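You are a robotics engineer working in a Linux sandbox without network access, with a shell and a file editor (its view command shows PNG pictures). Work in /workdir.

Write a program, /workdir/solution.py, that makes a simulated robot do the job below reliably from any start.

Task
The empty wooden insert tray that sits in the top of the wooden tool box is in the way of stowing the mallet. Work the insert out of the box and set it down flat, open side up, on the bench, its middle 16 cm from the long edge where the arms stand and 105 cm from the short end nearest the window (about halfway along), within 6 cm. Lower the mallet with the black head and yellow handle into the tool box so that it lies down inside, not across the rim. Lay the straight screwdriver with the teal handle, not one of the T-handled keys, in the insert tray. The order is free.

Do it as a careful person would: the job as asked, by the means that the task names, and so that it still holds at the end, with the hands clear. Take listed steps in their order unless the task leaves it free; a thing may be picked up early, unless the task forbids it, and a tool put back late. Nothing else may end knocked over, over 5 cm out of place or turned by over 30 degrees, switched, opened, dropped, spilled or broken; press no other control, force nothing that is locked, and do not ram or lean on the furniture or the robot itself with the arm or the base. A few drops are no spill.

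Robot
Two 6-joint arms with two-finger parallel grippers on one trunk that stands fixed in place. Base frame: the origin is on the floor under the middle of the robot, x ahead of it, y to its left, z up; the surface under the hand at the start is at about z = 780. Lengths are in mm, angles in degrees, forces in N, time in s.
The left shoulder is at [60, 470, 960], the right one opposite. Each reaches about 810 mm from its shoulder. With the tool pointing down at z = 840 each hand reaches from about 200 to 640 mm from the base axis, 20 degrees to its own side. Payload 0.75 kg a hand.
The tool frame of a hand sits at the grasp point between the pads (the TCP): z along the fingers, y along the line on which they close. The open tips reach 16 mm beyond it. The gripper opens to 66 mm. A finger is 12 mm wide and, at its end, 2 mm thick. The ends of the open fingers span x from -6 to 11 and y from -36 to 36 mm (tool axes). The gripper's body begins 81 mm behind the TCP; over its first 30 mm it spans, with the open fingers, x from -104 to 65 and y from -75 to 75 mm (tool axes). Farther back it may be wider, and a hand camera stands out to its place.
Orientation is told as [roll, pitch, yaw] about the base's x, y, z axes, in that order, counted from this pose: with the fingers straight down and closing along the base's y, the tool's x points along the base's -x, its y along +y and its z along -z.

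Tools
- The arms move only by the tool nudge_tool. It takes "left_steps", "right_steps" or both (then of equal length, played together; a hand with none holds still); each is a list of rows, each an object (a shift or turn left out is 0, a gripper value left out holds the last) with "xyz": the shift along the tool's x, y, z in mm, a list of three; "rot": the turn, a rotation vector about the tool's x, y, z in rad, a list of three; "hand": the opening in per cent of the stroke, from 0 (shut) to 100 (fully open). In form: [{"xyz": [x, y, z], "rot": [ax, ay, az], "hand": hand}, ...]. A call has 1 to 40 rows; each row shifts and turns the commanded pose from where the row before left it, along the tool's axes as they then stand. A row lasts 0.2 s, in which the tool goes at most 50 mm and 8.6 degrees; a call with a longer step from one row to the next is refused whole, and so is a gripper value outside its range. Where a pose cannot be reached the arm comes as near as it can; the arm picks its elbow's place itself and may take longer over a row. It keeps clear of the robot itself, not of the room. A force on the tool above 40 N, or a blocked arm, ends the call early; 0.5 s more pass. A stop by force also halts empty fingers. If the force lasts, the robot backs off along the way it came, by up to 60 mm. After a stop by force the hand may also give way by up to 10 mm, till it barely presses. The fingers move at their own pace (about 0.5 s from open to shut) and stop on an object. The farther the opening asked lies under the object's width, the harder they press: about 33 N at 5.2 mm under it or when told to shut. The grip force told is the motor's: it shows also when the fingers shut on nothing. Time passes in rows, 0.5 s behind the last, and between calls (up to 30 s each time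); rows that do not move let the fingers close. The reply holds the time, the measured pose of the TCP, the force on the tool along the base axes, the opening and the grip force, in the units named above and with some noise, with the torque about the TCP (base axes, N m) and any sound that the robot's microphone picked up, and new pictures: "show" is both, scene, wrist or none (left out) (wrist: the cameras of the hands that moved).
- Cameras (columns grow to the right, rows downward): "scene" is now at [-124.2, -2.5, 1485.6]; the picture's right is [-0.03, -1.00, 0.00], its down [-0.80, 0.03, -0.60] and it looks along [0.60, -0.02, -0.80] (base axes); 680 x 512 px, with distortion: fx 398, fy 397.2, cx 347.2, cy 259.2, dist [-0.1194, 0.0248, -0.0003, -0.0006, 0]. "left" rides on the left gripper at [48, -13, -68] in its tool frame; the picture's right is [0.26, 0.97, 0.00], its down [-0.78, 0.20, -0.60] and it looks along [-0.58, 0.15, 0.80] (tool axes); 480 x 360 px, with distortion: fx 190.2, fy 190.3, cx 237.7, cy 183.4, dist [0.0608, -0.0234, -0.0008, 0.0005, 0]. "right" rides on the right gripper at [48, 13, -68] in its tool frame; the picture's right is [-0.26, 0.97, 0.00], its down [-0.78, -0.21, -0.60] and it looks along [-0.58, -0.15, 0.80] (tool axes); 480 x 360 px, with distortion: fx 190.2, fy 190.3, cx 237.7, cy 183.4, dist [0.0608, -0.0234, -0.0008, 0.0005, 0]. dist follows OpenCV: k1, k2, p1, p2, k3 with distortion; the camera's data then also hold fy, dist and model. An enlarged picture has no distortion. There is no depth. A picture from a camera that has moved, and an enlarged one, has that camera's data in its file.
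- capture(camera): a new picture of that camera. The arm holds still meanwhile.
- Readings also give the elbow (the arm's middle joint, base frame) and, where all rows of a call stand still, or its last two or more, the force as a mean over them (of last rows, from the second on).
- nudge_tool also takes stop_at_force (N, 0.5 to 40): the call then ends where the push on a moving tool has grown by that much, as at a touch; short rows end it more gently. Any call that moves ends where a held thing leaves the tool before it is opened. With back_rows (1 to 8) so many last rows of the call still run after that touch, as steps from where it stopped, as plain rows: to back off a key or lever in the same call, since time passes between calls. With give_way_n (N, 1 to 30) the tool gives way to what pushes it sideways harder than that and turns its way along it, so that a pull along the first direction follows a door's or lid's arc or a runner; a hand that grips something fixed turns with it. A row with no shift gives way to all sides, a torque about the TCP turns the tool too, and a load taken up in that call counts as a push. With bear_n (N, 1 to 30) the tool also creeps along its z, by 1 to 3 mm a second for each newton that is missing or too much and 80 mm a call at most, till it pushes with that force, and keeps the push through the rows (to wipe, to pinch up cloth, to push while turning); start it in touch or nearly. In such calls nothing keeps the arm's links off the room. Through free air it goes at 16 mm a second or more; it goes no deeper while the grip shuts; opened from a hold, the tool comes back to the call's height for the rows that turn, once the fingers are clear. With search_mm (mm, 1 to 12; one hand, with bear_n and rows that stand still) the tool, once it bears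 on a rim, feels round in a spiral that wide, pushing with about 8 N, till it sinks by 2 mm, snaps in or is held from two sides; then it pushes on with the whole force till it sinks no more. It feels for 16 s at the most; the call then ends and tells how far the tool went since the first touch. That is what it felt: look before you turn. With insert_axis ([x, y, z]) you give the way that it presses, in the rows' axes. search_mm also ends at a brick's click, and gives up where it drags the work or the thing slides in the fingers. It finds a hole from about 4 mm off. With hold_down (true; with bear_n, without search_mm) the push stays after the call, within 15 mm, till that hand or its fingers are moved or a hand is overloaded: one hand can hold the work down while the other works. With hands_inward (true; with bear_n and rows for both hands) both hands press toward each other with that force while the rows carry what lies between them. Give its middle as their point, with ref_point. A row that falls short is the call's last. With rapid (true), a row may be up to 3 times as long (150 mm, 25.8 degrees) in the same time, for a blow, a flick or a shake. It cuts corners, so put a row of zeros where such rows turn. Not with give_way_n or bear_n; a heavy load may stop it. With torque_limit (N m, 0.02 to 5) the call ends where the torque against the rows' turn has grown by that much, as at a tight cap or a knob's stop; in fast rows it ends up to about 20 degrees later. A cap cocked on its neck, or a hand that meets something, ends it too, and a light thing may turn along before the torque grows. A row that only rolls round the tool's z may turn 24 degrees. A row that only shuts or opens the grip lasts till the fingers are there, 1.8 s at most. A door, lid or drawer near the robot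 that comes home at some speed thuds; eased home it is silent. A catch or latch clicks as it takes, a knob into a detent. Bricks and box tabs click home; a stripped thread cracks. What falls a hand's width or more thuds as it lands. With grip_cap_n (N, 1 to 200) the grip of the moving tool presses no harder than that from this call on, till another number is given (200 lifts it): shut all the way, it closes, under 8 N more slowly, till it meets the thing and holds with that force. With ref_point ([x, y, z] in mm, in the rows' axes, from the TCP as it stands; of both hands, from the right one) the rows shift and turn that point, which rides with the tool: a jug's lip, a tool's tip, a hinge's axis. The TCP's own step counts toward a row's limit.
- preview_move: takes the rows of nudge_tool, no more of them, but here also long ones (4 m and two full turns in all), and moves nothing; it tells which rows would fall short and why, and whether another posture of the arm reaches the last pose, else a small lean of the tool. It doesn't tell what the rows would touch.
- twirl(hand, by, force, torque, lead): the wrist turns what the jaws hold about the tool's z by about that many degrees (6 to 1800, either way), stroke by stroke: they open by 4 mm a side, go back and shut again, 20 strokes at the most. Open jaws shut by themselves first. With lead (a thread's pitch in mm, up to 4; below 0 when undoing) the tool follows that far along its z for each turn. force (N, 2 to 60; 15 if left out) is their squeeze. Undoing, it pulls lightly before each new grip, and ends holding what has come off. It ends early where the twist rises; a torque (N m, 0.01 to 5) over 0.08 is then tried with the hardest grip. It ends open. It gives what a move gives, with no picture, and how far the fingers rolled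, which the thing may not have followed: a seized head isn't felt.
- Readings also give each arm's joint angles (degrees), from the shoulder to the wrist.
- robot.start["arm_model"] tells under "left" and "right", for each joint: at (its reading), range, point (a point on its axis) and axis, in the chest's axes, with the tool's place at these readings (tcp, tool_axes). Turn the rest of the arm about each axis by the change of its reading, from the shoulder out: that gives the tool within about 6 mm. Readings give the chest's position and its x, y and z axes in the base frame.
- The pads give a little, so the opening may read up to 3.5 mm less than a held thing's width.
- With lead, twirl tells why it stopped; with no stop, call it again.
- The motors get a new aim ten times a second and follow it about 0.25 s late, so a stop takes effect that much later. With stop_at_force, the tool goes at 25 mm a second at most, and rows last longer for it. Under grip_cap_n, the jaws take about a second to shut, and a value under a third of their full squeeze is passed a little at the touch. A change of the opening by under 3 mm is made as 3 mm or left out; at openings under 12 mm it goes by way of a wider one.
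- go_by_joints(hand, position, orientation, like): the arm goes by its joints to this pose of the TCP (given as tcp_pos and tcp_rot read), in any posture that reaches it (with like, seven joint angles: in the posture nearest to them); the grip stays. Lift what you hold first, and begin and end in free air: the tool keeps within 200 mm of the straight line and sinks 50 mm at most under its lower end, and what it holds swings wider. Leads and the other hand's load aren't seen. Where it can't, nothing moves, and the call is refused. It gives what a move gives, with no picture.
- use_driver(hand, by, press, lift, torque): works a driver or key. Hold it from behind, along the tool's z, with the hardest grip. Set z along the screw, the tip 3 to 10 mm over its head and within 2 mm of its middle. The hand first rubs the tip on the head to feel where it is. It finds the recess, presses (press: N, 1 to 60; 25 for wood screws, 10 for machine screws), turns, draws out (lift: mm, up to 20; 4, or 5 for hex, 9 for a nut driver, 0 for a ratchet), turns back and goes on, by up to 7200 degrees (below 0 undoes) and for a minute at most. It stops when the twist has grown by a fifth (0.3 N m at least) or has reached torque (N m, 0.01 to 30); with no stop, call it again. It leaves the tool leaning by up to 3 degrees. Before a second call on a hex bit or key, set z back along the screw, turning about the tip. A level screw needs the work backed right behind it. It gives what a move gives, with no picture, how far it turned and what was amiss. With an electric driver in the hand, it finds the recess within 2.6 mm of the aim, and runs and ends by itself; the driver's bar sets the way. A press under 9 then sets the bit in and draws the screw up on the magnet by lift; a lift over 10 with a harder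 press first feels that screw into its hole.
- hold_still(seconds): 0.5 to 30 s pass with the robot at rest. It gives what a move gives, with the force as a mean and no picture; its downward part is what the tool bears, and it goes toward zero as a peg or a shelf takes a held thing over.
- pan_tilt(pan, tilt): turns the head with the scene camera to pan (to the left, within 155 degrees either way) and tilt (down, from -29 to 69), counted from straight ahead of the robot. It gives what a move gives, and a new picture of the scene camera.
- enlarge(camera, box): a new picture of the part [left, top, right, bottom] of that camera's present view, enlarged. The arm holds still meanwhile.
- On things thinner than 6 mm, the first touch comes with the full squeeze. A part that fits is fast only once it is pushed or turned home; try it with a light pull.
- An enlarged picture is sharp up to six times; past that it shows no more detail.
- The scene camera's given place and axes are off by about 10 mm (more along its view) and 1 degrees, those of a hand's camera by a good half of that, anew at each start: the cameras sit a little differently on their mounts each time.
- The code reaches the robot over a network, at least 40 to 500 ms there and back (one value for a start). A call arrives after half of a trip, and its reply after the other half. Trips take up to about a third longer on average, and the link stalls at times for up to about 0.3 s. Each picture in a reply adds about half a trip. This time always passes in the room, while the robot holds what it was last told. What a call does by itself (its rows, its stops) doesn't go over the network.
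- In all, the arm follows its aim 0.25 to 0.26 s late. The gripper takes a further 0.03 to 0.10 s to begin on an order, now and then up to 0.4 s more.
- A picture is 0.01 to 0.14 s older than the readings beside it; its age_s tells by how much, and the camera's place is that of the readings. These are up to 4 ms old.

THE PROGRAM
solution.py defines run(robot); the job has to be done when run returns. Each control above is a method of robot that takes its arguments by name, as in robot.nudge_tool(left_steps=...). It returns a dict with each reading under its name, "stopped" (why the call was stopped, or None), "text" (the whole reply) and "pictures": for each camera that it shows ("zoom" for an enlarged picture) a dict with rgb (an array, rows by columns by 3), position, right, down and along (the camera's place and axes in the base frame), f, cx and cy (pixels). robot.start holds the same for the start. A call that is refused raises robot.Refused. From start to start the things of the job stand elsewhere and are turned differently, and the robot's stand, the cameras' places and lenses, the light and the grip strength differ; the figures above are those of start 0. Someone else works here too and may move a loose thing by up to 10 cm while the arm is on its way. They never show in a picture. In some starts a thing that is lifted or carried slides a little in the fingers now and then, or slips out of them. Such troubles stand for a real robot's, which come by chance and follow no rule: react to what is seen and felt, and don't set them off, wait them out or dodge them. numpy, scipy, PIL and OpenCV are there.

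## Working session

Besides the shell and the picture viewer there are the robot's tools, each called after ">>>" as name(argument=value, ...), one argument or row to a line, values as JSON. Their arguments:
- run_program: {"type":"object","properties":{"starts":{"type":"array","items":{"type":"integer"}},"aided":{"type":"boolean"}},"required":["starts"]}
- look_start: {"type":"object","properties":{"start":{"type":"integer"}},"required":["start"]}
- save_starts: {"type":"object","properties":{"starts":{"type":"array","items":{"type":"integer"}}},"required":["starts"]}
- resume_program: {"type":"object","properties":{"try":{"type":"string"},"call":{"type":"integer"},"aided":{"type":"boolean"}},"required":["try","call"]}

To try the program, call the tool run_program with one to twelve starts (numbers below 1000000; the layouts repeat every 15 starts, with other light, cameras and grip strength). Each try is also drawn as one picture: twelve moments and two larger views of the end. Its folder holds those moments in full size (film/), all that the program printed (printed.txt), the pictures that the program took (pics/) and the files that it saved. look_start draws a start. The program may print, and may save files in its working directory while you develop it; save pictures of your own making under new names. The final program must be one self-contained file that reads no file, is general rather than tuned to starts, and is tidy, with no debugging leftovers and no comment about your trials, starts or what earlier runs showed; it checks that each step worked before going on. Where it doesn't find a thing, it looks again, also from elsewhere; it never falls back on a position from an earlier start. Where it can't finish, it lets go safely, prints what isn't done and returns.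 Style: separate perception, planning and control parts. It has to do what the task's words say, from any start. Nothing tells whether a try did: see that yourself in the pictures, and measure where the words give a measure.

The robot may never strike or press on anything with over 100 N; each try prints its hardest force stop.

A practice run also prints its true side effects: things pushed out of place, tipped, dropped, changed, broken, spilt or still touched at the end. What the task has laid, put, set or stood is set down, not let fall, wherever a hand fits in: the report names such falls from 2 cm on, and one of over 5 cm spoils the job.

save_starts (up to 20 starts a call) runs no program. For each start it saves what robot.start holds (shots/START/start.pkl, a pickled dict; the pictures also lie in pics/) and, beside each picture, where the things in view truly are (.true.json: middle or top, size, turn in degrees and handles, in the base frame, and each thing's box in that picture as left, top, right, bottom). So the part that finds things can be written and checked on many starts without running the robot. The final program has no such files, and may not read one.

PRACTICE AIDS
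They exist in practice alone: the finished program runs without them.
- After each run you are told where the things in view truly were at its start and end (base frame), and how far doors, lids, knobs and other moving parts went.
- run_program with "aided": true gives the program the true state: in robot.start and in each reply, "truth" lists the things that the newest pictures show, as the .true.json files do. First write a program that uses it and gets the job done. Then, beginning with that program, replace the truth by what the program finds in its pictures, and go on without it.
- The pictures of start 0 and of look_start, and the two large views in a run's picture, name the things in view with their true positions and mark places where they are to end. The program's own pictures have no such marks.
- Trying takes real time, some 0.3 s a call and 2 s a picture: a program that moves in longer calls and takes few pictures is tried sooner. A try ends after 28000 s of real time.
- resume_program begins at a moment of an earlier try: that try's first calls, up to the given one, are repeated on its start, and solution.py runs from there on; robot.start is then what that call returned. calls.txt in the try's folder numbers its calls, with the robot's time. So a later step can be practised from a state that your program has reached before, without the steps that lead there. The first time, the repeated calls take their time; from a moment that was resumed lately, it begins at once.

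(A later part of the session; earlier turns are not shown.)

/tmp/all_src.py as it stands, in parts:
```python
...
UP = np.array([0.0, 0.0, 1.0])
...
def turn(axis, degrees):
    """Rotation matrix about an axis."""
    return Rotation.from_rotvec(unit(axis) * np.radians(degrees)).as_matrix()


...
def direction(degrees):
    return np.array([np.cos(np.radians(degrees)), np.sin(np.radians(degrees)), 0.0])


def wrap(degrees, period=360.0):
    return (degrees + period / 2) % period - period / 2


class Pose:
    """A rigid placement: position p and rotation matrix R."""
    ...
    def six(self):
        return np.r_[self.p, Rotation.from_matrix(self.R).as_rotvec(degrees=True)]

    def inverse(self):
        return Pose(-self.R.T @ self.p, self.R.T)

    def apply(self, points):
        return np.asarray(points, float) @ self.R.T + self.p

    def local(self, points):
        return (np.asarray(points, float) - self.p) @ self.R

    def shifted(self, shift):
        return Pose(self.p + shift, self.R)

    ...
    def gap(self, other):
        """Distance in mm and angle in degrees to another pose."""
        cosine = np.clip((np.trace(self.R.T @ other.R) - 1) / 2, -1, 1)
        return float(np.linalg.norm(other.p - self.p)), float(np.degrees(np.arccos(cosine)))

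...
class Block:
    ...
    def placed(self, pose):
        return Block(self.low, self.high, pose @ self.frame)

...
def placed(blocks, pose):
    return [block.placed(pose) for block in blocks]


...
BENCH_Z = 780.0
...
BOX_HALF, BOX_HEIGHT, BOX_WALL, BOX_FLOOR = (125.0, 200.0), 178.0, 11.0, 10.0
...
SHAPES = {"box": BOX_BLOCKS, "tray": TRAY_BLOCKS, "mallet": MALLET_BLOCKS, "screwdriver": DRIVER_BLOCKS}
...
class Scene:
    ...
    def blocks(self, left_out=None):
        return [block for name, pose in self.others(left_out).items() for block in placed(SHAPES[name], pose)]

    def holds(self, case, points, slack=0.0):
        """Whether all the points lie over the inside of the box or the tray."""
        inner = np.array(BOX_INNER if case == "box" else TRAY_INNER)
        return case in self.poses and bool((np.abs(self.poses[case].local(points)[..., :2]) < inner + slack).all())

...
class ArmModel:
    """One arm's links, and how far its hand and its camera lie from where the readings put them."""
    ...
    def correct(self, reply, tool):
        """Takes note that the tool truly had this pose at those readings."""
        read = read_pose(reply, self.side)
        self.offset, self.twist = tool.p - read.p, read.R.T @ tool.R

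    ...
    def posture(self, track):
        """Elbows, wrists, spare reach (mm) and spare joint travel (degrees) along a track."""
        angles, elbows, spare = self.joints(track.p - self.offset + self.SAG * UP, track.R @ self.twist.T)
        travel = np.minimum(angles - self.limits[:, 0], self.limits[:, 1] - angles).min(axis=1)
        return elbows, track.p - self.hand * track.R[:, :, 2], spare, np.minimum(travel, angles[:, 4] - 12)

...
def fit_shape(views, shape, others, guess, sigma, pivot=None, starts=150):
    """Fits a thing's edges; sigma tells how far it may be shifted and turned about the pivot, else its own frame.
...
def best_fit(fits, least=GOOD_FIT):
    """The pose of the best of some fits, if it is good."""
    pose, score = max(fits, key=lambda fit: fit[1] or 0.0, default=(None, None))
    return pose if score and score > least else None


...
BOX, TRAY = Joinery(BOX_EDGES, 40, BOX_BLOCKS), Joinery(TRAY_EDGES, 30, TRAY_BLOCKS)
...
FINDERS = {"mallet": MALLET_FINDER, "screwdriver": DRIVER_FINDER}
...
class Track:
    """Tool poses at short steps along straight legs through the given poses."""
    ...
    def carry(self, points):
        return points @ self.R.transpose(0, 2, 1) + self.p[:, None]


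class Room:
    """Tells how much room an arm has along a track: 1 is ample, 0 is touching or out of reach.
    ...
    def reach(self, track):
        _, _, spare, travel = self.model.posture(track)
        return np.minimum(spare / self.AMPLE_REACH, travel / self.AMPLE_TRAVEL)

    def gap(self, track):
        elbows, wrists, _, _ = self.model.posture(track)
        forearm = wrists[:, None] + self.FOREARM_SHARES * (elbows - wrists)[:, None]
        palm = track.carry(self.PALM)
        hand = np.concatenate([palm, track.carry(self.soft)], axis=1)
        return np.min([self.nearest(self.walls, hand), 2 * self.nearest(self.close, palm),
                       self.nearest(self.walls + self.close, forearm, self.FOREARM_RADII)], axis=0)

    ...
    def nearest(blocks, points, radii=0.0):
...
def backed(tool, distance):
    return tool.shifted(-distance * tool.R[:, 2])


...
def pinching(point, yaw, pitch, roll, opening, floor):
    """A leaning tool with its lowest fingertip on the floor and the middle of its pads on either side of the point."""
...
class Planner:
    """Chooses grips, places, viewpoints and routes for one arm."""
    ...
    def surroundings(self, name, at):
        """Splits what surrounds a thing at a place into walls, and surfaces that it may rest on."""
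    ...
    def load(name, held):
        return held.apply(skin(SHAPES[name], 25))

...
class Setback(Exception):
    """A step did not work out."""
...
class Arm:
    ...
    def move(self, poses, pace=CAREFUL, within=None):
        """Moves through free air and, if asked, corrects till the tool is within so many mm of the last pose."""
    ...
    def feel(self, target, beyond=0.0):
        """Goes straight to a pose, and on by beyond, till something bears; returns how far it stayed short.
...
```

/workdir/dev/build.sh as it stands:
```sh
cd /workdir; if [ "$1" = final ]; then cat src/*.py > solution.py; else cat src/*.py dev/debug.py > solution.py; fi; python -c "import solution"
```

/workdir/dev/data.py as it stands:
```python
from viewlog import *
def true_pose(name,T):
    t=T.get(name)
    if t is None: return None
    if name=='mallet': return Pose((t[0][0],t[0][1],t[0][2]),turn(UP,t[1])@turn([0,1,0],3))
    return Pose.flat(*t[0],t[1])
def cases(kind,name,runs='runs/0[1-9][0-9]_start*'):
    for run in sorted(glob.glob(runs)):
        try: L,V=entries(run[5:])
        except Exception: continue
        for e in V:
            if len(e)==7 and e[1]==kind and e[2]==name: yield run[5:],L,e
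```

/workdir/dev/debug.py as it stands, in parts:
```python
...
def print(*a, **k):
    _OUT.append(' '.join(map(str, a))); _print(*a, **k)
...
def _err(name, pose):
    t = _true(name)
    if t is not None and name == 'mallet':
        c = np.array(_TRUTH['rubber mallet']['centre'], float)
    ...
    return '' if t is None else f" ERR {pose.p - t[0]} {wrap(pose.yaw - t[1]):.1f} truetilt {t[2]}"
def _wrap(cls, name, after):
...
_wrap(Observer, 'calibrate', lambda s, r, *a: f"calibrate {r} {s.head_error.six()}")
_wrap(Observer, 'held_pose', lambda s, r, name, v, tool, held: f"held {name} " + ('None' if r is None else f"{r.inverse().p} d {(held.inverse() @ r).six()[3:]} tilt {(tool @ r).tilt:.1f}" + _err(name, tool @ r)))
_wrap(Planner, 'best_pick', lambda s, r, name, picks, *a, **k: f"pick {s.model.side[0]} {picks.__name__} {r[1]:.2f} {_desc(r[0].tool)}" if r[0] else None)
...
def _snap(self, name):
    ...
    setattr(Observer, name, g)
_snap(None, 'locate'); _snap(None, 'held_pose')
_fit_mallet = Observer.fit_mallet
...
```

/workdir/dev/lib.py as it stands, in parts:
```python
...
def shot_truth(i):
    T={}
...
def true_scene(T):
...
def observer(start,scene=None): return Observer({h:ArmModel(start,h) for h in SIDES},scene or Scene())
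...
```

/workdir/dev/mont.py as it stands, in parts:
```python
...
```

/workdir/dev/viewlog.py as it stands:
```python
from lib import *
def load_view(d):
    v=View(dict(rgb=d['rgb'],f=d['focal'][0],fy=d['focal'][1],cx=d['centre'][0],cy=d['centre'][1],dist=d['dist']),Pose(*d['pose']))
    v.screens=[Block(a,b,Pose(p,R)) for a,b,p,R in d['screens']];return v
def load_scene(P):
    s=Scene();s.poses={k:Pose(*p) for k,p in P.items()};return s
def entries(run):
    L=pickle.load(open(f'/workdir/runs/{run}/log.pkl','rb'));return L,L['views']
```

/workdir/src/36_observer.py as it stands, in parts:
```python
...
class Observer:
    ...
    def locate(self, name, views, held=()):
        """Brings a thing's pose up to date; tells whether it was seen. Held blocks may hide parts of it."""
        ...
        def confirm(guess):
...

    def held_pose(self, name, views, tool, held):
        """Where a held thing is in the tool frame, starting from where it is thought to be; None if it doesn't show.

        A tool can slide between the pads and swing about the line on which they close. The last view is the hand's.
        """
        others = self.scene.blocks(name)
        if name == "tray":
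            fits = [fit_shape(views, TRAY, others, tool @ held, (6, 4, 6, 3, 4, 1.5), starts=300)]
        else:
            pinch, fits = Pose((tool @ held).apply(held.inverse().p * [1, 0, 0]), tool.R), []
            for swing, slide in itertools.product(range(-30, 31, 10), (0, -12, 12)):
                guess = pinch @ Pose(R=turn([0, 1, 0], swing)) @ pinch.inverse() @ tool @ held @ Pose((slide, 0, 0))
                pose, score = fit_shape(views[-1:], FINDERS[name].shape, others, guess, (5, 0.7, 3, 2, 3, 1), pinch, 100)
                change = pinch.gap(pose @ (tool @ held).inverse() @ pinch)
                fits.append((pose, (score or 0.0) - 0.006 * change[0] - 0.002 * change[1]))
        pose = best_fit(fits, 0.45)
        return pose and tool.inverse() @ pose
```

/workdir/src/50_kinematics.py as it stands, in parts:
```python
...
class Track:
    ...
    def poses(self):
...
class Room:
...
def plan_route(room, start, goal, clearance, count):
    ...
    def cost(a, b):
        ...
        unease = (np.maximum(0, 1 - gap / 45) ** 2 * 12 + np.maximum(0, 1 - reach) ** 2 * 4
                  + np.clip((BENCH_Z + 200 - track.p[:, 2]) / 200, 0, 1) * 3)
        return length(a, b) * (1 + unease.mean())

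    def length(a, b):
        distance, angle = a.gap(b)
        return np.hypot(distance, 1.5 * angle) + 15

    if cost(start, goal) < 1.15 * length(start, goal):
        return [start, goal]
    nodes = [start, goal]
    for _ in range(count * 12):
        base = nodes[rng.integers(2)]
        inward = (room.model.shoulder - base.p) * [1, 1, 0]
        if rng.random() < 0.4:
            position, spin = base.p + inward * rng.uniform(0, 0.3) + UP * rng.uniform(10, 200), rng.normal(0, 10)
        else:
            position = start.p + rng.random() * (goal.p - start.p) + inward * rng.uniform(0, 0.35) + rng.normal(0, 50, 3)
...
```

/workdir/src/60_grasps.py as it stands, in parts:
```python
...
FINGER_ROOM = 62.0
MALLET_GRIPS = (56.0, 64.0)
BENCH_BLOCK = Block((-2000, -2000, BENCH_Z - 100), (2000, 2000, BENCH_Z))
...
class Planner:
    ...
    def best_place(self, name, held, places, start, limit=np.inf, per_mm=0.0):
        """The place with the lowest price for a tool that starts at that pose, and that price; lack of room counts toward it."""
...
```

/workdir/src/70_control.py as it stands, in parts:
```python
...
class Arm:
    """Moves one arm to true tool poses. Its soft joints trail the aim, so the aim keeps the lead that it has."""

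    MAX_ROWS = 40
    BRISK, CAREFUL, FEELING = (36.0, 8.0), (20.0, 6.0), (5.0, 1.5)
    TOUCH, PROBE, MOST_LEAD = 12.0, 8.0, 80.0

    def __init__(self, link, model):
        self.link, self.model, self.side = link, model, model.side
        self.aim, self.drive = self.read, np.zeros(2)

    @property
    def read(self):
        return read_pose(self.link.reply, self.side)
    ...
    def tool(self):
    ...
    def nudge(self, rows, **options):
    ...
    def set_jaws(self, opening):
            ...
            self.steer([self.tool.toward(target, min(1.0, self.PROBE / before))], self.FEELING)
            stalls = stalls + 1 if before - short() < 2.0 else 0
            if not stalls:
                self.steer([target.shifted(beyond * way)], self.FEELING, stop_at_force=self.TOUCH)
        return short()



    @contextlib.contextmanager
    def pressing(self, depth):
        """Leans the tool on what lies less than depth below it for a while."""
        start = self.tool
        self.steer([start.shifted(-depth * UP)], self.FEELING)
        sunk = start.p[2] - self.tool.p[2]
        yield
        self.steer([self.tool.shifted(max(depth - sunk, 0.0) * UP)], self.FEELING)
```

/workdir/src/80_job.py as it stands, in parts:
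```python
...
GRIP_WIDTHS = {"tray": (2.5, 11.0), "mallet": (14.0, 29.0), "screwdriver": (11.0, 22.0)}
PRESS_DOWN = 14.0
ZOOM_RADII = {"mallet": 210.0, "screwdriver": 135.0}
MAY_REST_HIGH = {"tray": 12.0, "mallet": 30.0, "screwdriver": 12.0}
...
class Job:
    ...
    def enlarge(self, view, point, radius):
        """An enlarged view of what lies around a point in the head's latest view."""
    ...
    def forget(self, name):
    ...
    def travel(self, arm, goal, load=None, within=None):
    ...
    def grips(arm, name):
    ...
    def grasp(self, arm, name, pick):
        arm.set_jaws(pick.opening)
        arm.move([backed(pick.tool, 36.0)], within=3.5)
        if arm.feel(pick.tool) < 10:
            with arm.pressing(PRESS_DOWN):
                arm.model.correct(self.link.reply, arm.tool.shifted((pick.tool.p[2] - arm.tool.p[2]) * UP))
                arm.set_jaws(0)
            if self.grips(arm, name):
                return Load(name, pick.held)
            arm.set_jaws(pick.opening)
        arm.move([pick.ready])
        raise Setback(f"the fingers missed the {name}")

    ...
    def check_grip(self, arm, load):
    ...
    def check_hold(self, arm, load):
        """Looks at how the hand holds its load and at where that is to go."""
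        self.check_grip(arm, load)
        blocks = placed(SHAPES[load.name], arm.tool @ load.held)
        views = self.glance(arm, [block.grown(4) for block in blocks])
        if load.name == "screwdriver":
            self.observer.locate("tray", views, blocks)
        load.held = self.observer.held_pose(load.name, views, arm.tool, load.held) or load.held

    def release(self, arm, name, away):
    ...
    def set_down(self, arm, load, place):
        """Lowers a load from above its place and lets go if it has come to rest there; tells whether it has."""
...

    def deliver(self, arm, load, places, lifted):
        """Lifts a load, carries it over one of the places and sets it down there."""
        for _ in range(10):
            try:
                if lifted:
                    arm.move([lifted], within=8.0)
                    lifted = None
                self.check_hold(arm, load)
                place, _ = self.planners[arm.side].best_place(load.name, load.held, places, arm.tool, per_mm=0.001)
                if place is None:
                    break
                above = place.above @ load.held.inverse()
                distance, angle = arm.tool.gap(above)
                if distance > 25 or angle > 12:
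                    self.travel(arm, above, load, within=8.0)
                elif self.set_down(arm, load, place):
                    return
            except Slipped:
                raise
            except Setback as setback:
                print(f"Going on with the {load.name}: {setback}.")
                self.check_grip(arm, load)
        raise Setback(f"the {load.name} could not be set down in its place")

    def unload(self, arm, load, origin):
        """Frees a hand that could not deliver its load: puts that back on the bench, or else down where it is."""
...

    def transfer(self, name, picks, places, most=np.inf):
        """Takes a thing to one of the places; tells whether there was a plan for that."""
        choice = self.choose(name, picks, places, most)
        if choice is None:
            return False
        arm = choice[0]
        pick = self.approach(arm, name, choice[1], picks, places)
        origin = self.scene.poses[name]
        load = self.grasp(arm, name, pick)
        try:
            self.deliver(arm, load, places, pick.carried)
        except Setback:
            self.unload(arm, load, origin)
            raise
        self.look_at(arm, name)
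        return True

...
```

View /workdir/view/a.png

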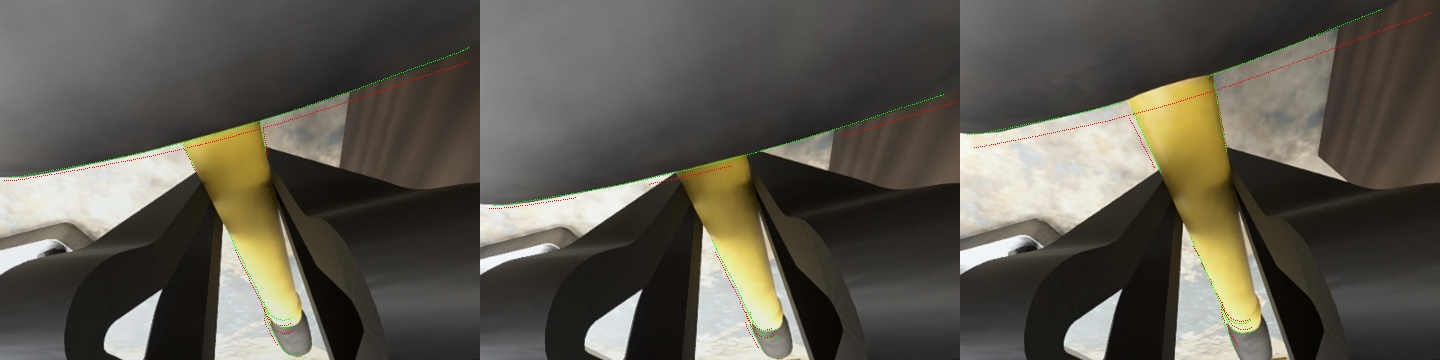

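```bash
cd /workdir && python - <<'E'
def sub(path, old, new):
    s=open(path).read(); assert s.count(old)==1, (path, old[:60], s.count(old)); open(path,'w').write(s.replace(old,new))
p='src/36_observer.py'
s=open(p).read();a=s.index('    def held_pose(')
s=s[:a]+'''    def held_tray(self, views, tool, held):
        """Where the held tray is in the tool frame, starting from where it is thought to be."""
        fit = fit_shape(views, TRAY, self.scene.blocks("tray"), tool @ held, (6, 4, 6, 3, 4, 1.5), starts=300)
        return tool.inverse() @ (best_fit([fit], 0.45) or tool @ held)

    def held_tool(self, name, views, tool, held):
        """Where a held tool is in the tool frame, and the hand's true pose, by views from the head and from that hand.

        A tool can slide between the pads and swing about the line on which they close. The hand's camera
        tells how it may lie; the head's camera decides between these, and shows the hand's error.
        """
        finder, others, before = FINDERS[name], self.scene.blocks(name), tool @ held
        pinch = Pose(before.apply(held.inverse().p * [1, 0, 0]), tool.R)
        sights, shaft = self.sights(name, views[:1]), Pose(tool.p, before.R)

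        def surprise(start, end):
            distance, angle = pinch.gap(end @ start.inverse() @ pinch)
            return 0.006 * distance + 0.004 * angle

        fits = [fit_shape(views[1:], finder.shape, others, before, (2, 1, 2, 2, 1.5, 1.5), pinch)]
        for swing, slide in itertools.product(range(-30, 31, 10), (0, -12, 12)):
            guess = pinch @ Pose(R=turn([0, 1, 0], swing)) @ pinch.inverse() @ before @ Pose((slide, 0, 0))
            fits.append(fit_shape(views[1:], finder.shape, others, guess, (5, 0.7, 3, 2, 3, 1), pinch, 100))
        fits = [(pose, score - surprise(before, pose)) for pose, score in fits if score] + [(before, 0.45)]
        options = []
        for pose, score in fits[:1] + sorted(fits, key=lambda fit: -fit[1]):
            if len(options) < 4 and all(sum(pose.gap(option[1])) > 8 for option in options):
                seen, clarity = finder.confirm(sights, others, pose, (5, 5, 5, 0, 2, 3), shaft)
                clarity = clarity - surprise(pose, seen)
                options.append((score + max(clarity, 0.3) + 0.1 * (not options), pose, seen if clarity > 0.5 else pose))
        _, pose, seen = max(options, key=lambda option: option[0])
        return tool.inverse() @ pose, seen @ pose.inverse() @ tool
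'''
open(p,'w').write(s)
p='src/80_job.py'
sub(p,'''        if load.name == "screwdriver":
            self.observer.locate("tray", views, blocks)
        load.held = self.observer.held_pose(load.name, views, arm.tool, load.held) or load.held
''','''        if load.name == "tray":
            load.held = self.observer.held_tray(views, arm.tool, load.held)
            return
        if load.name == "screwdriver":
            self.observer.locate("tray", views, blocks)
        middle = (arm.tool @ load.held @ FINDERS[load.name].middle).p
        views[0] = self.enlarge(views[0], middle, ZOOM_RADII[load.name])
        load.held, tool = self.observer.held_tool(load.name, views, arm.tool, load.held)
        if load.name == "mallet":
            arm.model.correct(self.link.reply, tool)
''')
sub(p,'''            with arm.pressing(PRESS_DOWN):
                arm.model.correct(self.link.reply, arm.tool.shifted((pick.tool.p[2] - arm.tool.p[2]) * UP))
                arm.set_jaws(0)
''','''            arm.touch_down()
            arm.model.correct(self.link.reply, arm.tool.shifted((pick.tool.p[2] - arm.tool.p[2]) * UP))
            arm.set_jaws(0)
''')
sub(p,"PRESS_DOWN = 14.0\n","")
p='src/70_control.py'
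s=open(p).read();s=s[:s.index('    @contextlib.contextmanager')]+'''    def touch_down(self):
        """Creeps straight down till the tool bears lightly on what is just below it."""
        before = self.read
        self.nudge([{}] * 6, bear_n=self.BEARING, insert_axis=(self.aim.R.T @ -UP).tolist())
        self.aim = self.aim.shifted(self.read.p - before.p)
'''
s=s.replace("TOUCH, PROBE, MOST_LEAD = 12.0, 8.0, 80.0","TOUCH, BEARING, PROBE, MOST_LEAD = 12.0, 4.0, 8.0, 80.0")
open(p,'w').write(s)
p='dev/debug.py'
s=open(p).read()
a=s.index("_wrap(Observer, 'held_pose'");b=s.index("\n",a)
s=s[:a]+'''_wrap(Observer, 'held_tray', lambda s, r, v, tool, held: f"held tray {(held.inverse() @ r).six()} tilt {(tool @ r).tilt:.1f}" + _err('tray', tool @ r))
_wrap(Observer, 'held_tool', lambda s, r, name, v, tool, held: f"held {name} {r[0].inverse().p} d {(held.inverse() @ r[0]).six()[3:]} hand {(tool.inverse() @ r[1]).six()} tilt {(r[1] @ r[0]).tilt:.1f}" + _err(name, r[1] @ r[0]))
_wrap(Arm, 'touch_down', lambda s, r: f"touch {s.tool.p} F {np.round(s.link.reply[s.side + '_force'])}")'''+s[b:]
s=s.replace("_snap(None, 'held_pose')","_snap(None, 'held_tool')")
open(p,'w').write(s)
E
cat > dev/t31.py <<'E'
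from data import *
import time
nm=sys.argv[1];seen=set()
for run,L,(n,kind,name,vs,P,a,T) in itertools.chain(cases('held_pose',nm),cases('held_tool',nm)):
    views=[load_view(v) for v in vs];sc=load_scene(P);ob=observer(L['start'],sc);tool,held=Pose(*a[0]),Pose(*a[1])
    if run not in seen or n>last+15: first=held
    elif n<=last+2 and run[:3]!='017': continue
    seen.add(run);last=n;t0=time.time()
    r,tt=ob.held_tool(name,views,tool,first)
    def hd(h):
        q=h.inverse();return f"{q.p[0]:.0f},{q.p[2]:.0f},s{np.degrees(np.arcsin(h.R[2,0])):.0f}"
    t=T[name];c=t[0]+direction(t[1])*(130.5 if nm=='mallet' else 42.5);p=tt@r
    print(run[4:],n,'H' if first.R[0,0]<0 else 'E',hd(first),'->',hd(r),f"tilt {np.degrees(np.arcsin(p.R[2,0])):.0f} true",t[2],(p.apply((130.5 if nm=='mallet' else 42.5,0,0))-c).round().astype(int).tolist(),f"y{wrap(p.yaw-t[1]):.0f} corr {tool.gap(tt)[0]:.0f},{tool.gap(tt)[1]:.0f} {time.time()-t0:.0f}s")
E
python dev/t31.py mallet; python dev/t31.py screwdriver
```

```text
start1 92 H 59,-2,s20 -> 79,0,s6 tilt 9 true 13 [1, 7, -9] y1 corr 7,1 1s
start1 96 H 59,-2,s20 -> 78,-0,s6 tilt 6 true 10 [0, 6, -9] y1 corr 7,1 1s
start1 100 H 59,-2,s20 -> 78,-0,s6 tilt 1 true 4 [0, 7, -8] y1 corr 6,1 1s
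start1 83 E 58,-0,s25 -> 60,-3,s24 tilt -2 true 1 [-1, 7, -7] y1 corr 8,1 1s
start1 86 E 58,-0,s25 -> 60,-3,s23 tilt -4 true 4 [-5, -1, -13] y2 corr 4,2 1s
start1 112 H 58,-2,s-0 -> 59,-2,s2 tilt -5 true 1 [-4, -2, -14] y1 corr 6,1 2s
start45 73 E 58,-2,s-10 -> 58,3,s-10 tilt -5 true 0 [-6, -7, -7] y1 corr 7,2 1s
start45 76 E 58,-2,s-10 -> 56,4,s-12 tilt 34 true 38 [3, 2, -3] y-1 corr 8,3 1s
start45 81 E 58,-2,s-10 -> 56,1,s-12 tilt 28 true 37 [1, 3, -3] y-1 corr 7,3 1s
start45 85 E 58,-2,s-10 -> 61,6,s-14 tilt -2 true 27 [-1, -6, -4] y-0 corr 5,1 1s
start45 116 E 58,-2,s-10 -> 65,9,s-29 tilt 16 true 16 [-21, -7, -9] y0 corr 0,0 1s
start45 120 E 58,-2,s-10 -> 53,8,s-28 tilt -0 true 2 [-4, -32, -14] y-0 corr 0,0 1s
start45 123 E 58,-2,s-10 -> 66,7,s-28 tilt 6 true 11 [-5, -20, -12] y-0 corr 0,0 1s
start47 79 H 60,5,s-20 -> 64,5,s-21 tilt -2 true 20 [-16, -6, -20] y-0 corr 0,0 2s
start48 78 H 58,-2,s-0 -> 59,-2,s18 tilt -21 true 1 [-22, 4, -31] y5 corr 0,0 1s
start48 82 H 58,-2,s-0 -> 47,-1,s6 tilt -11 true 3 [-3, -8, -27] y2 corr 0,0 1s
start49 69 H 59,-2,s20 -> 73,2,s1 tilt 16 true 18 [4, -4, -6] y0 corr 0,0 1s
start49 72 H 59,-2,s20 -> 73,1,s-1 tilt 28 true 32 [-3, 4, -3] y-1 corr 4,2 1s
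start50 83 E 79,-2,s-30 -> 71,1,s-46 tilt 15 true 19 [-4, -3, -8] y-1 corr 2,1 1s
start50 87 E 79,-2,s-30 -> 72,2,s-47 tilt 19 true 23 [-6, -3, -9] y-1 corr 2,1 1s
start50 92 E 79,-2,s-30 -> 80,2,s-48 tilt -4 true 10 [4, 6, -5] y1 corr 0,0 1s
start48 33 H 59,-9,s3 -> 60,-7,s3 tilt -3 true 0 [-2, 7, -10] y6 corr 0,0 1s
start48 35 H 59,-9,s3 -> 60,-7,s3 tilt -4 true 1 [3, -5, -10] y-1 corr 5,7 1s
start48 55 H 51,-9,s3 -> 53,-10,s3 tilt -2 true 0 [2, -1, -2] y1 corr 5,6 1s
start48 57 H 51,-9,s3 -> 53,-10,s3 tilt -2 true 1 [1, 0, -2] y1 corr 5,6 1s
start48 76 H 67,-8,s3 -> 69,-6,s0 tilt 1 true 4 [3, -2, -6] y0 corr 6,6 1s
start48 78 H 67,-8,s3 -> 69,-6,s0 tilt 0 true 4 [2, -2, -8] y0 corr 5,6 1s
start48 97 H 75,-8,s3 -> 77,-5,s3 tilt -1 true 1 [3, -2, -5] y1 corr 7,6 1s
start48 99 H 75,-8,s3 -> 77,-7,s-7 tilt 8 true 9 [4, 0, -2] y1 corr 7,6 1s
start48 119 H 59,-9,s3 -> 58,-8,s3 tilt -2 true 1 [2, -1, -3] y1 corr 6,5 1s
start1 147 H 11,9,s-10 -> 10,11,s-10 tilt 1 true 8 [-1, 6, 4] y0 corr 0,0 0s
start5 47 H 7,10,s10 -> 4,12,s10 tilt 0 true 2 [1, -2, 0] y-0 corr 0,0 1s
start5 51 H 7,10,s10 -> 4,11,s10 tilt -1 true 4 [0, -1, -3] y-0 corr 0,0 1s
start45 154 H 9,12,s0 -> 9,11,s0 tilt 0 true 0 [7, -4, 6] y-0 corr 0,0 1s
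start47 126 E 26,11,s-30 -> 23,13,s-30 tilt 0 true 1 [3, -9, 1] y-3 corr 0,0 1s
start47 129 E 26,11,s-30 -> 23,13,s-30 tilt -2 true 1 [5, -3, -2] y-1 corr 0,0 1s
start47 133 E 26,11,s-30 -> 23,13,s-31 tilt -0 true 1 [2, -1, 0] y-1 corr 0,0 1s
start49 108 H 11,12,s-10 -> 9,15,s-10 tilt 1 true 1 [0, -3, 1] y-1 corr 0,0 1s
start49 111 H 11,12,s-10 -> 9,15,s-11 tilt 6 true 3 [-3, -3, 3] y-1 corr 0,0 1s
start50 125 E 3,9,s0 -> 3,8,s0 tilt -0 true 4 [-2, 0, 3] y0 corr 0,0 1s
start50 130 E 3,9,s0 -> 3,7,s-0 tilt 5 true 9 [-4, -1, -1] y-1 corr 0,0 1s
start53 123 E 3,9,s0 -> 4,11,s0 tilt -0 true 10 [-4, 3, -1] y-1 corr 0,0 1s
```

```bash
cd /workdir && python - <<'E'
def sub(path, old, new):
    s=open(path).read(); assert s.count(old)==1, (path, old[:60], s.count(old)); open(path,'w').write(s.replace(old,new))
p='src/80_job.py'
s=open(p).read();a=s.index('    def deliver(');b=s.index('    def transfer(')
s=s[:a]+'''    def loosened(self, load, pick):
        """Whether the mallet has swung or slid in the fingers so far that it is better taken anew."""
        distance, angle = load.held.inverse().gap(pick.held.inverse())
        return load.name == "mallet" and self.setbacks["mallet"] < 2 and (distance > 14 or angle > 14)

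    def deliver(self, arm, load, pick, places):
        """Lifts a load, carries it over one of the places and sets it down there."""
        lifted = False
        for _ in range(10):
            try:
                if not lifted:
                    arm.move([pick.carried], within=14.0)
                self.check_hold(arm, load)
                if not lifted and self.loosened(load, pick):
                    break
                lifted = True
                place, _ = self.planners[arm.side].best_place(load.name, load.held, places, arm.tool, per_mm=0.001)
                if place is None:
                    break
                above = place.above @ load.held.inverse()
                distance, angle = arm.tool.gap(above)
                if distance > 25 or angle > 12:
                    self.travel(arm, above, load, within=14.0)
                elif self.set_down(arm, load, place):
                    return
            except Slipped:
                raise
            except Setback as setback:
                print(f"Going on with the {load.name}: {setback}.")
                self.check_grip(arm, load)
        raise Setback(f"the {load.name} could not be carried to its place in this grip")

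    def put_back(self, arm, load, pick):
        """Frees a hand that could not deliver its load: sets that down where it was taken, or else where it is."""
        with contextlib.suppress(Setback):
            if self.grips(arm, load.name) and arm.tool.gap(pick.carried)[0] > 25:
                self.travel(arm, pick.carried, load, within=8.0)
        if self.grips(arm, load.name):
            arm.feel(arm.tool.shifted((BENCH_Z + 10 - arm.tool.p[2]) * UP))
        self.forget(load.name)
        rise = BENCH_Z + BOX_HEIGHT + 50 - arm.tool.p[2] if self.scene.holds("box", arm.tool.p, 40) else 60.0
        self.release(arm, load.name, arm.tool.shifted(max(rise, 0) * UP))

'''+s[b:]
open(p,'w').write(s)
sub(p,'''        origin = self.scene.poses[name]
        load = self.grasp(arm, name, pick)
        try:
            self.deliver(arm, load, places, pick.carried)
        except Setback:
            self.unload(arm, load, origin)
''','''        load = self.grasp(arm, name, pick)
        try:
            self.deliver(arm, load, pick, places)
        except Setback:
            self.put_back(arm, load, pick)
''')
sub('src/50_kinematics.py','''    if cost(start, goal) < 1.15 * length(start, goal):
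''','''    if cost(start, goal) < (8.0 if start.gap(goal)[0] < 160 else 1.15) * length(start, goal):
''')
sub('src/60_grasps.py',"MALLET_GRIPS = (56.0, 64.0)","MALLET_GRIPS = (54.0, 62.0)")
E
sh dev/build.sh; python dev/t8.py 2>&1 | cut -c1-200 | tail -50
```

```text
4 pull 0.75 [388.1  24.  949.6] xyaw -0 tilt 35 to 180 [39, 43, 95] 3
4 tray 0.25 pe 0.79 le 1.00 [441.8 154.  952.3] xyaw 180 tilt 10 to 180 [78, 96, 70] -> [451.8 475.  804.3] xyaw 180 tilt 10 to 180 [232, 245] [0. 0.] [2, 4, 2] 3
4 mallet direct 0.56 [81, 76, 71]
4 mall 0.33 pe 1.00 le 1.00 [ 599.4 -294.9  797.2] xyaw -12 tilt 15 to 168 [86, 81, 76] -> [ 533.2 -295.   797.2] xyaw 0 tilt 15 to -180 [141, 147] c0.27 [3, 2, 3] 2
4 mall 0.40 pe 1.00 le 0.72 [ 538.4 -295.   798.3] xyaw 180 tilt 10 to 180 [126, 126, 121] -> [440.  -42.1 808.3] xyaw -90 tilt 10 to -90 [54, 56] c0.08 [3, 4, 2] 5
4 scre 0.63 pe 0.52 le 1.00 [650.1 331.8 800. ] xyaw -94 tilt 22 to 116 [48, 43, 39] -> [428.3 361.1 806. ] xyaw -139 tilt 22 to 71 [200, 208] c0.00 [3, 3, 2] 4
5 pull 0.10 [332.5 -30.  953.2] xyaw 180 tilt 25 to 180 [80, 92, 143] 2
5 tray 0.08 pe 0.92 le 1.00 [336. 100. 951.] xyaw 180 tilt 0 to -180 [78, 102, 76] -> [353. 425. 803.] xyaw 180 tilt 0 to -180 [196, 196] [0. 0.] [2, 4, 2] 3
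5 mall 0.21 pe 0.95 le 1.00 [ 650. -403.  797.] xyaw -12 tilt 20 to 168 [89, 75, 70] -> [ 333.  -100.7  807. ] xyaw -90 tilt 20 to 90 [79, 87] c0.08 [3, 4, 2] 3
5 scre 0.00 pe 1.00 le 1.00 [543.2 330.4 797. ] xyaw 65 tilt 0 to -180 [91, 100, 95] -> [373.3 353.3 803. ] xyaw 45 tilt 0 to -180 [234, 234] c0.00 [3, 3, 3] 3
6 pull 0.18 [388.  -26.  953.1] xyaw 180 tilt 35 to 180 [81, 85, 135] 2
6 tray 0.27 pe 0.77 le 1.00 [391.8 104.  952.3] xyaw 180 tilt 10 to 180 [76, 94, 68] -> [401.8 425.  804.3] xyaw 180 tilt 10 to 180 [210, 210] [0. 0.] [2, 4, 2] 3
6 mall 0.49 pe 1.00 le 0.71 [ 595.6 -320.7  799.1] xyaw -165 tilt 20 to -165 [131, 116, 112] -> [ 390.  -102.4  809.1] xyaw 90 tilt 20 to 90 [70, 57] c0.12 [3, 4, 2] 5
6 scre 0.24 pe 1.00 le 1.00 [643.8 253.8 802.2] xyaw -156 tilt 31 to -179 [101, 78, 75] -> [424.1 309.2 808.2] xyaw 141 tilt 31 to 118 [222, 222] c0.00 [3, 3, 3] 4
7 pull 0.26 [408.1 -26.  949.6] xyaw -0 tilt 35 to 180 [75, 78, 127] 2
7 tray 0.58 pe 0.50 le 1.00 [441.  104.  952.8] xyaw 180 tilt 15 to 180 [62, 75, 51] -> [451.  425.  804.8] xyaw 180 tilt 15 to 180 [242, 242] [0. 0.] [2, 4, 2] 3
7 mall 0.39 pe 0.74 le 0.97 [ 498.6 -313.7  798.8] xyaw -177 tilt 15 to -177 [191, 187, 181] -> [440.  -91.5 808.8] xyaw -90 tilt 15 to -90 [72, 102] c0.04 [2, 4, 2] 5
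7 scre 0.72 pe 0.37 le 1.00 [619.4 313.1 800. ] xyaw 68 tilt 10 to 158 [59, 57, 52] -> [421.  303.8 806. ] xyaw 45 tilt 10 to 135 [226, 236] c0.00 [3, 3, 3] 5
8 pull 0.57 [338.1  24.  949.6] xyaw -0 tilt 35 to 180 [53, 60, 113] 2
8 tray 0.08 pe 0.92 le 1.00 [393. 154. 951.] xyaw 180 tilt 0 to -180 [80, 104, 78] -> [403. 475. 803.] xyaw 180 tilt 0 to -180 [243, 243] [0. 0.] [2, 4, 2] 3
8 mallet direct inf None
8 mallet NONE
8 mallet NONE
8 scre 0.29 pe 0.71 le 1.00 [577.9 378.4 797. ] xyaw 85 tilt 0 to -180 [69, 77, 72] -> [423.3 403.3 803. ] xyaw 45 tilt 0 to -180 [222, 232] c0.00 [3, 3, 3] 4
9 pull 0.18 [388.  -26.  953.1] xyaw 180 tilt 35 to 180 [81, 85, 135] 2
9 tray 0.28 pe 0.76 le 1.00 [391.8 104.  952.3] xyaw 180 tilt 10 to 180 [75, 94, 68] -> [401.8 425.  804.3] xyaw 180 tilt 10 to 180 [210, 210] [0. 0.] [2, 4, 2] 3
9 mall 0.04 pe 1.00 le 1.00 [ 547.  -332.5  798.3] xyaw -170 tilt 10 to -170 [132, 132, 126] -> [390.  -92.1 808.3] xyaw -90 tilt 10 to -90 [74, 126] c0.00 [3, 4, 2] 3
9 scre 0.62 pe 0.88 le 1.00 [691.3 253.9 801.8] xyaw -170 tilt 41 to 170 [103, 67, 65] -> [407.6 340.8 807.8] xyaw -127 tilt 41 to -147 [211, 211] c0.00 [3, 4, 2] 5
10 pull 0.18 [388.  -26.  953.1] xyaw 180 tilt 35 to 180 [81, 85, 135] 2
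10 tray 0.27 pe 0.77 le 1.00 [391.8 104.  952.3] xyaw 180 tilt 10 to 180 [76, 94, 68] -> [401.8 425.  804.3] xyaw 180 tilt 10 to 180 [210, 210] [0. 0.] [2, 4, 2] 3
10 mallet direct 0.69 [92, 110, 104]
10 mall 0.35 pe 1.00 le 1.00 [ 512.3 -307.4  802.6] xyaw 162 tilt 15 to -108 [149, 152, 146] -> [ 486.9 -344.1  802.6] xyaw 180 tilt 15 to -90 [163, 170] c0.29 [2, 2, 3] 2
10 mall 0.04 pe 1.00 le 1.00 [ 488.4 -345.   798.3] xyaw 180 tilt 10 to 180 [187, 190, 184] -> [390.  -92.1 808.3] xyaw -90 tilt 10 to -90 [74, 126] c0.00 [3, 4, 2] 4
10 scre 0.56 pe 0.77 le 1.00 [693.9 231.2 801.8] xyaw 178 tilt 41 to 158 [96, 59, 57] -> [407.6 340.8 807.8] xyaw -127 tilt 41 to -147 [211, 211] c0.00 [3, 4, 2] 5
11 pull 0.75 [388.1  24.  949.6] xyaw -0 tilt 35 to 180 [39, 43, 95] 3
11 tray 0.26 pe 0.78 le 1.00 [441.8 154.  952.3] xyaw 180 tilt 10 to 180 [78, 95, 70] -> [451.8 475.  804.3] xyaw 180 tilt 10 to 180 [231, 245] [0. 0.] [2, 4, 2] 3
11 mall 0.40 pe 1.00 le 0.72 [ 535.  -356.   798.3] xyaw -176 tilt 10 to -176 [148, 149, 143] -> [440.  -42.1 808.3] xyaw -90 tilt 10 to -90 [53, 56] c0.08 [3, 4, 2] 5
11 scre 0.46 pe 0.75 le 1.00 [663.  278.  801.8] xyaw 98 tilt 41 to 118 [78, 58, 56] -> [427.9 361.1 807.8] xyaw 37 tilt 41 to 57 [162, 165] c0.00 [3, 3, 3] 4
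12 pull 0.06 [325.7 -53.  952.8] xyaw 178 tilt 15 to 178 [79, 96, 145] 2
12 tray 0.15 pe 0.87 le 1.00 [331.7  77.1 951.7] xyaw 178 tilt 5 to 178 [75, 97, 71] -> [352.4 375.  803.7] xyaw 180 tilt 5 to 180 [190, 190] [0. 0.] [2, 5, 2] 5
12 mall 0.09 pe 0.95 le 1.00 [ 607.9 -348.5  798.3] xyaw 178 tilt 10 to 178 [77, 76, 71] -> [ 322.5 -118.9  808.3] xyaw -92 tilt 10 to -92 [132, 191] c0.00 [3, 4, 2] 6
12 scre 0.26 pe 0.98 le 1.00 [603.1 230.3 802.2] xyaw -136 tilt 31 to -159 [93, 80, 76] -> [370.8 304.1 808.2] xyaw -129 tilt 31 to -152 [207, 207] c0.00 [2, 3, 2] 5
13 pull 0.10 [339.5 -26.  953.2] xyaw 180 tilt 25 to 180 [75, 87, 137] 2
13 tray 0.12 pe 0.92 le 0.96 [343. 104. 951.] xyaw 180 tilt 0 to -180 [77, 101, 75] -> [353. 425. 803.] xyaw 180 tilt 0 to -180 [196, 196] [0. 0.] [2, 4, 2] 3
13 mall 0.47 pe 0.83 le 0.92 [ 669.4 -378.8  796.7] xyaw -14 tilt 25 to 166 [86, 66, 62] -> [340.  -97.7 806.7] xyaw -90 tilt 25 to 90 [83, 68] c0.12 [3, 4, 2] 4
13 scre 0.00 pe 1.00 le 1.00 [559.3 376.1 797. ] xyaw -128 tilt 0 to -180 [86, 95, 90] -> [377.6 302.4 803. ] xyaw 135 tilt 0 to -180 [232, 243] c0.00 [3, 3, 2] 4
14 pull 0.10 [339.5 -26.  953.2] xyaw 180 tilt 25 to 180 [75, 87, 137] 2
14 tray 0.12 pe 0.92 le 1.00 [343. 104. 951.] xyaw 180 tilt 0 to -180 [77, 101, 75] -> [341. 425. 803.] xyaw 180 tilt 0 to -180 [184, 184] [-12.   0.] [2, 4, 2] 3
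14 mall 0.19 pe 1.00 le 0.97 [ 628.6 -321.   797. ] xyaw -3 tilt 20 to 177 [95, 81, 77] -> [340.  -96.7 807. ] xyaw -90 tilt 20 to 90 [72, 81] c0.08 [3, 4, 2] 3
14 scre 0.06 pe 1.00 le 1.00 [589.9 281.7 799.1] xyaw -156 tilt 20 to -156 [95, 89, 85] -> [363.1 355.1 805.1] xyaw -135 tilt 20 to -135 [202, 202] c0.00 [3, 3, 2] 4
```

```bash
cd /workdir && cat dev/t8.py | head -30; python - <<'E'
import sys; sys.path.insert(0,'dev')
from lib import *
for i in range(15):
    T={}
    for k in (i,i+15,i+30):
        if k<40: T.update(shot_truth(k))
    s=true_scene(T);m=s.poses.get('mallet');b=s.poses['box']
    print(i,'box',b.p[:2],round(b.yaw),'head',m and m.p[:2],m and round(m.yaw),'end',m and m.apply((290,0,0))[:2],'local',m and b.local(m.p)[:2], m and b.local(m.apply((290,0,0)))[:2])
E
```

```text
from lib import *
import time
def sp(M,*poses): return [int(M.posture(Track([p]))[2][0]) for p in poses]
for i in (map(int,sys.argv[1:]) if len(sys.argv)>1 else range(15)):
    st=pickle.load(open(f'shots/{i}/start.pkl','rb'));s=true_scene(shot_truth(i))
    steps=[('tray','right',tray_pulls,None),('tray','left',tray_picks,tray_places),('mallet','right',mallet_picks,mallet_places),('screwdriver','left',driver_picks,driver_places)]
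    while steps:
        name,h,picks,places=steps.pop(0)
        t0=time.time();M=ArmModel(st,h);P=Planner(M,s);park=leaning_tool(M.shoulder+(240,50*np.sign(M.shoulder[1]),190),180)
        pick,price=P.best_pick(name,picks,places)
        if picks is mallet_picks and not getattr(s,'again',0) and price>FAIR_PRICE:
            print(i,name,'direct',f'{price:.2f}',pick and sp(M,pick.ready,pick.tool,pick.carried));s.again=1;steps[:0]=[(name,h,far_mallet_picks,mallet_rests),(name,h,picks,places)];continue
        if pick is None: print(i,name,'NONE');continue
        r1=P.route(park,pick.ready,66)
        if places is None:
            print(i,'pull',f'{price:.2f}',desc(pick.tool),sp(M,pick.ready,pick.tool,pick.carried),r1 and len(r1));s.poses[name]=s.poses[name].shifted(pick.shift);continue
        place,pp=P.best_place(name,pick.held,places,pick.carried);pe=P.pick_ease(name,pick,-9);g=pick.held.inverse()
        r2=P.route(pick.carried,place.above@g,20,name,pick.held);s.poses[name]=place.rest;r3=P.route(place.above@g,park,40)
        print(i,name[:4],f'{price:.2f} pe {pe:.2f} le {1+place.cost-pp:.2f}',desc(pick.tool),sp(M,pick.ready,pick.tool,pick.carried),'->',desc(place.rest@g),sp(M,place.above@g,place.rest@g),(place.rest.p-s.tray_goal)[:2] if name=='tray' else f'c{place.cost:.2f}',[r and len(r) for r in(r1,r2,r3)],round(time.time()-t0))
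0 box [340. -20.] 0 head [ 602.6 -320.4] -160 end [ 330.5 -419.4] local [ 262.6 -300.4] [  -9.5 -399.4]
1 box [390. -20.] 0 head [ 611.  -358.9] 40 end [ 832.9 -172.7] local [ 221.  -338.9] [ 442.9 -152.7]
2 box [390.  30.] 0 head [ 728.4 -305.6] 178 end [ 439.  -295.4] local [ 338.4 -335.6] [  49.  -325.4]
3 box [340. -20.] 0 head [ 430.7 -307.8] 3 end [ 719.9 -292.7] local [  90.7 -287.8] [ 379.9 -272.7]
4 box [440.  30.] 0 head [ 547.4 -283.9] -12 end [ 830.6 -344.1] local [ 107.4 -313.9] [ 390.6 -374.1]
5 box [333. -24.] 0 head [ 702.6 -414.1] 168 end [ 419.4 -353.9] local [ 369.6 -390.1] [  86.4 -329.9]
6 box [390. -20.] 0 head [ 642.1 -308.2] -165 end [ 362.3 -383.2] local [ 252.1 -288.2] [ -27.7 -363.2]
7 box [440. -20.] 0 head [ 439.7 -316.8] 3 end [ 728.9 -301.7] local [  -0.3 -296.8] [ 288.9 -281.7]
8 box [390.  30.] 0 head [ 576.5 -138.9] 7 end [ 863.9 -103.6] local [ 186.5 -168.9] [ 473.9 -133.6]
9 box [390. -20.] 0 head [ 489.5 -342.7] 10 end [ 774.7 -292.4] local [  99.5 -322.7] [ 384.7 -272.4]
10 box [390. -20.] 0 head [ 457.9 -290.7] -18 end [ 733.3 -380.2] local [  67.9 -270.7] [ 343.3 -360.2]
11 box [440.  30.] 0 head [ 476.8 -360.1] 4 end [ 765.7 -339.9] local [  36.8 -390.1] [ 325.7 -369.9]
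12 box [325.  -46.8] -2 head [ 549.6 -346.4] -2 end [ 839.  -356.6] local [ 234.9 -291.7] [ 524.5 -291.7]
13 box [340. -20.] 0 head [ 720.6 -391.6] 166 end [ 439.6 -321.5] local [ 380.6 -371.6] [  99.6 -301.5]
14 box [340. -20.] 0 head [ 682.3 -323.8] 177 end [ 393.1 -308.7] local [ 342.3 -303.8] [  53.1 -288.7]
```

```bash
cd /workdir && cat > dev/t36.py <<'E'
from lib import *
i=8;st=pickle.load(open(f'shots/{i}/start.pkl','rb'));s=true_scene(shot_truth(i));s.poses['tray']=Pose(s.tray_goal)
M=ArmModel(st,'right');P=Planner(M,s);print(M.upper,M.fore,M.hand)
m=s.poses['mallet'];out=[]
walls,close=P.surroundings('mallet',m);close+=placed(SHAPES['mallet'],m)
for along,flip,pitch,roll in itertools.product((54,62,80,100),(0,180),range(-45,46,5),range(-55,56,5)):
    tool=pinching(m.apply((along,0,0)),m.yaw+flip,pitch,roll,46,780);R=Room(M,walls,close,46)
    t=Track([backed(tool,60),tool,tool.shifted(15*UP)]);_,_,spare,travel=M.posture(t)
    if spare.min()<25 or travel.min()<2: continue
    g=R.gap(t).min()
    out.append((min(1,R.reach(t).min())*min(1,g/25),along,flip,pitch,roll,spare.min(),travel.min(),g))
for a in (54,62,80,100):
    for o in sorted([o for o in out if o[1]==a],reverse=True)[:4]: print(np.round(o,2).tolist())
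E
python dev/t36.py
```

```text
305.86706262688693 300.03693106016135 199.70650965854873
[0.3, 54.0, 0.0, -10.0, -55.0, 28.24, 5.87, 19.66]
[0.28, 54.0, 0.0, -15.0, -55.0, 44.86, 10.14, 11.82]
[0.14, 54.0, 0.0, -15.0, -50.0, 43.05, 7.22, 6.27]
[0.14, 54.0, 180.0, 15.0, 40.0, 31.21, 10.38, 8.24]
[0.23, 62.0, 0.0, -15.0, -55.0, 37.31, 8.23, 11.52]
[0.11, 62.0, 0.0, -15.0, -50.0, 35.5, 5.21, 5.84]
[0.09, 62.0, 0.0, -20.0, -55.0, 53.24, 11.76, 3.08]
[0.06, 62.0, 180.0, 15.0, 45.0, 27.35, 8.03, 4.4]
[0.24, 80.0, 0.0, -20.0, -55.0, 36.46, 7.68, 12.28]
[0.22, 80.0, 0.0, -20.0, -50.0, 34.52, 5.86, 11.94]
[0.09, 80.0, 0.0, -25.0, -55.0, 51.64, 10.98, 3.19]
[0.07, 80.0, 0.0, -25.0, -50.0, 49.59, 11.8, 2.71]
[-0.05, 100.0, 0.0, -25.0, -50.0, 31.11, 5.91, -2.73]
[-0.12, 100.0, 0.0, -25.0, -55.0, 33.22, 6.39, -6.61]
[-0.19, 100.0, 180.0, 25.0, 50.0, 26.27, 5.72, -13.34]
[-0.22, 100.0, 0.0, -35.0, -40.0, 51.29, 3.48, -15.78]
```

```bash
cd /workdir && cat > dev/t36.py <<'E'
from lib import *
i=8;st=pickle.load(open(f'shots/{i}/start.pkl','rb'));s=true_scene(shot_truth(i));s.poses['tray']=Pose(s.tray_goal)
M=ArmModel(st,'right');P=Planner(M,s)
m=s.poses['mallet'];out=[]
walls,close=P.surroundings('mallet',m);mal=placed(SHAPES['mallet'],m)
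for along,flip,pitch,roll,skew,up in itertools.product((54,70),(0,180),range(-45,46,5),range(-50,51,5),(0,-15,15,-30,30),(0,8)):
    tool=pinching(m.apply((along,0,0)),m.yaw+flip+skew,pitch,roll,46,780+up);R=Room(M,walls,close+mal,46)
    t=Track([backed(tool,60),tool,tool.shifted(10*UP)],40);el,wr,spare,travel=M.posture(t)
    if spare.min()<25 or travel.min()<2: continue
    g=R.gap(t).min();palm=t.carry(R.PALM);fore=wr[:,None]+R.FOREARM_SHARES*(el-wr)[:,None]
    out.append((min(1,R.reach(t).min())*min(1,g/25),along,flip,pitch,roll,skew,up,spare.min(),travel.min(),R.nearest(walls,palm).min(),R.nearest(walls,fore,R.FOREARM_RADII).min(),R.nearest(mal,palm).min(),R.nearest(close,palm).min()))
print('ease along flip pitch roll skew up spare travel palm-wall fore-wall palm-mallet palm-bench')
for a in (0,15,30):
  for lim in (36,51):
    for o in sorted([o for o in out if abs(o[5])==a and abs(o[4])<lim],reverse=True)[:3]: print(np.round(o,2).tolist())
E
python dev/t36.py; grep -n "pick r" runs/015_start53/dbg.txt | head -3
```

```text
ease along flip pitch roll skew up spare travel palm-wall fore-wall palm-mallet palm-bench
[0.37, 54.0, 180.0, 20.0, 35.0, 0.0, 8.0, 47.39, 16.08, 22.04, 64.98, 7.23, 49.42]
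[0.36, 54.0, 180.0, 20.0, 30.0, 0.0, 8.0, 41.86, 15.54, 16.67, 53.21, 8.1, 57.22]
[0.34, 54.0, 180.0, 15.0, 35.0, 0.0, 8.0, 30.64, 12.0, 31.59, 72.58, 10.48, 52.68]
[0.58, 54.0, 180.0, 25.0, 45.0, 0.0, 8.0, 73.06, 18.99, 19.93, 80.65, 7.5, 29.66]
[0.58, 54.0, 180.0, 20.0, 50.0, 0.0, 8.0, 60.26, 15.6, 31.71, 100.0, 9.06, 24.39]
[0.57, 54.0, 180.0, 15.0, 50.0, 0.0, 8.0, 42.9, 11.92, 38.68, 100.0, 12.68, 26.95]
[0.47, 54.0, 180.0, 10.0, 35.0, -15.0, 8.0, 38.78, 14.6, 22.84, 60.63, 12.61, 55.39]
[0.39, 54.0, 180.0, 30.0, 25.0, 15.0, 8.0, 51.69, 17.24, 14.28, 48.73, 7.22, 48.55]
[0.38, 54.0, 0.0, -25.0, -35.0, 15.0, 8.0, 43.09, 10.52, 16.4, 79.18, 25.64, 42.85]
[0.82, 54.0, 0.0, -30.0, -50.0, 15.0, 8.0, 61.25, 14.62, 27.68, 100.0, 28.44, 15.45]
[0.81, 54.0, 0.0, -35.0, -50.0, 15.0, 8.0, 78.0, 17.22, 20.21, 100.0, 23.9, 11.32]
[0.76, 54.0, 180.0, 35.0, 50.0, 15.0, 8.0, 73.02, 16.53, 28.47, 100.0, 9.77, 14.27]
[0.78, 54.0, 0.0, -40.0, -35.0, 30.0, 8.0, 61.37, 15.84, 23.73, 94.34, 21.26, 17.05]
[0.65, 70.0, 0.0, -40.0, -30.0, 30.0, 8.0, 48.91, 13.7, 29.77, 85.76, 15.18, 17.78]
[0.62, 70.0, 0.0, -40.0, -35.0, 30.0, 8.0, 46.37, 12.46, 35.44, 97.95, 19.38, 17.05]
[0.78, 54.0, 0.0, -40.0, -40.0, 30.0, 8.0, 58.68, 14.51, 30.61, 100.0, 24.23, 16.25]
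[0.78, 54.0, 0.0, -40.0, -35.0, 30.0, 8.0, 61.37, 15.84, 23.73, 94.34, 21.26, 17.05]
[0.75, 54.0, 180.0, 45.0, 45.0, 30.0, 8.0, 67.15, 14.75, 36.02, 100.0, 10.45, 12.44]
19:[18] pick r tray_pulls 0.54 [336.4 23.3 951.1] x1 t35>-179
59:[64] pick r far_mallet_picks 1.26 [ 636.8 -122. 812.4] x170 t40>-121
68:[72] pick r far_mallet_picks 1.26 [ 637.2 -122.9 812.4] x171 t40>-121
```

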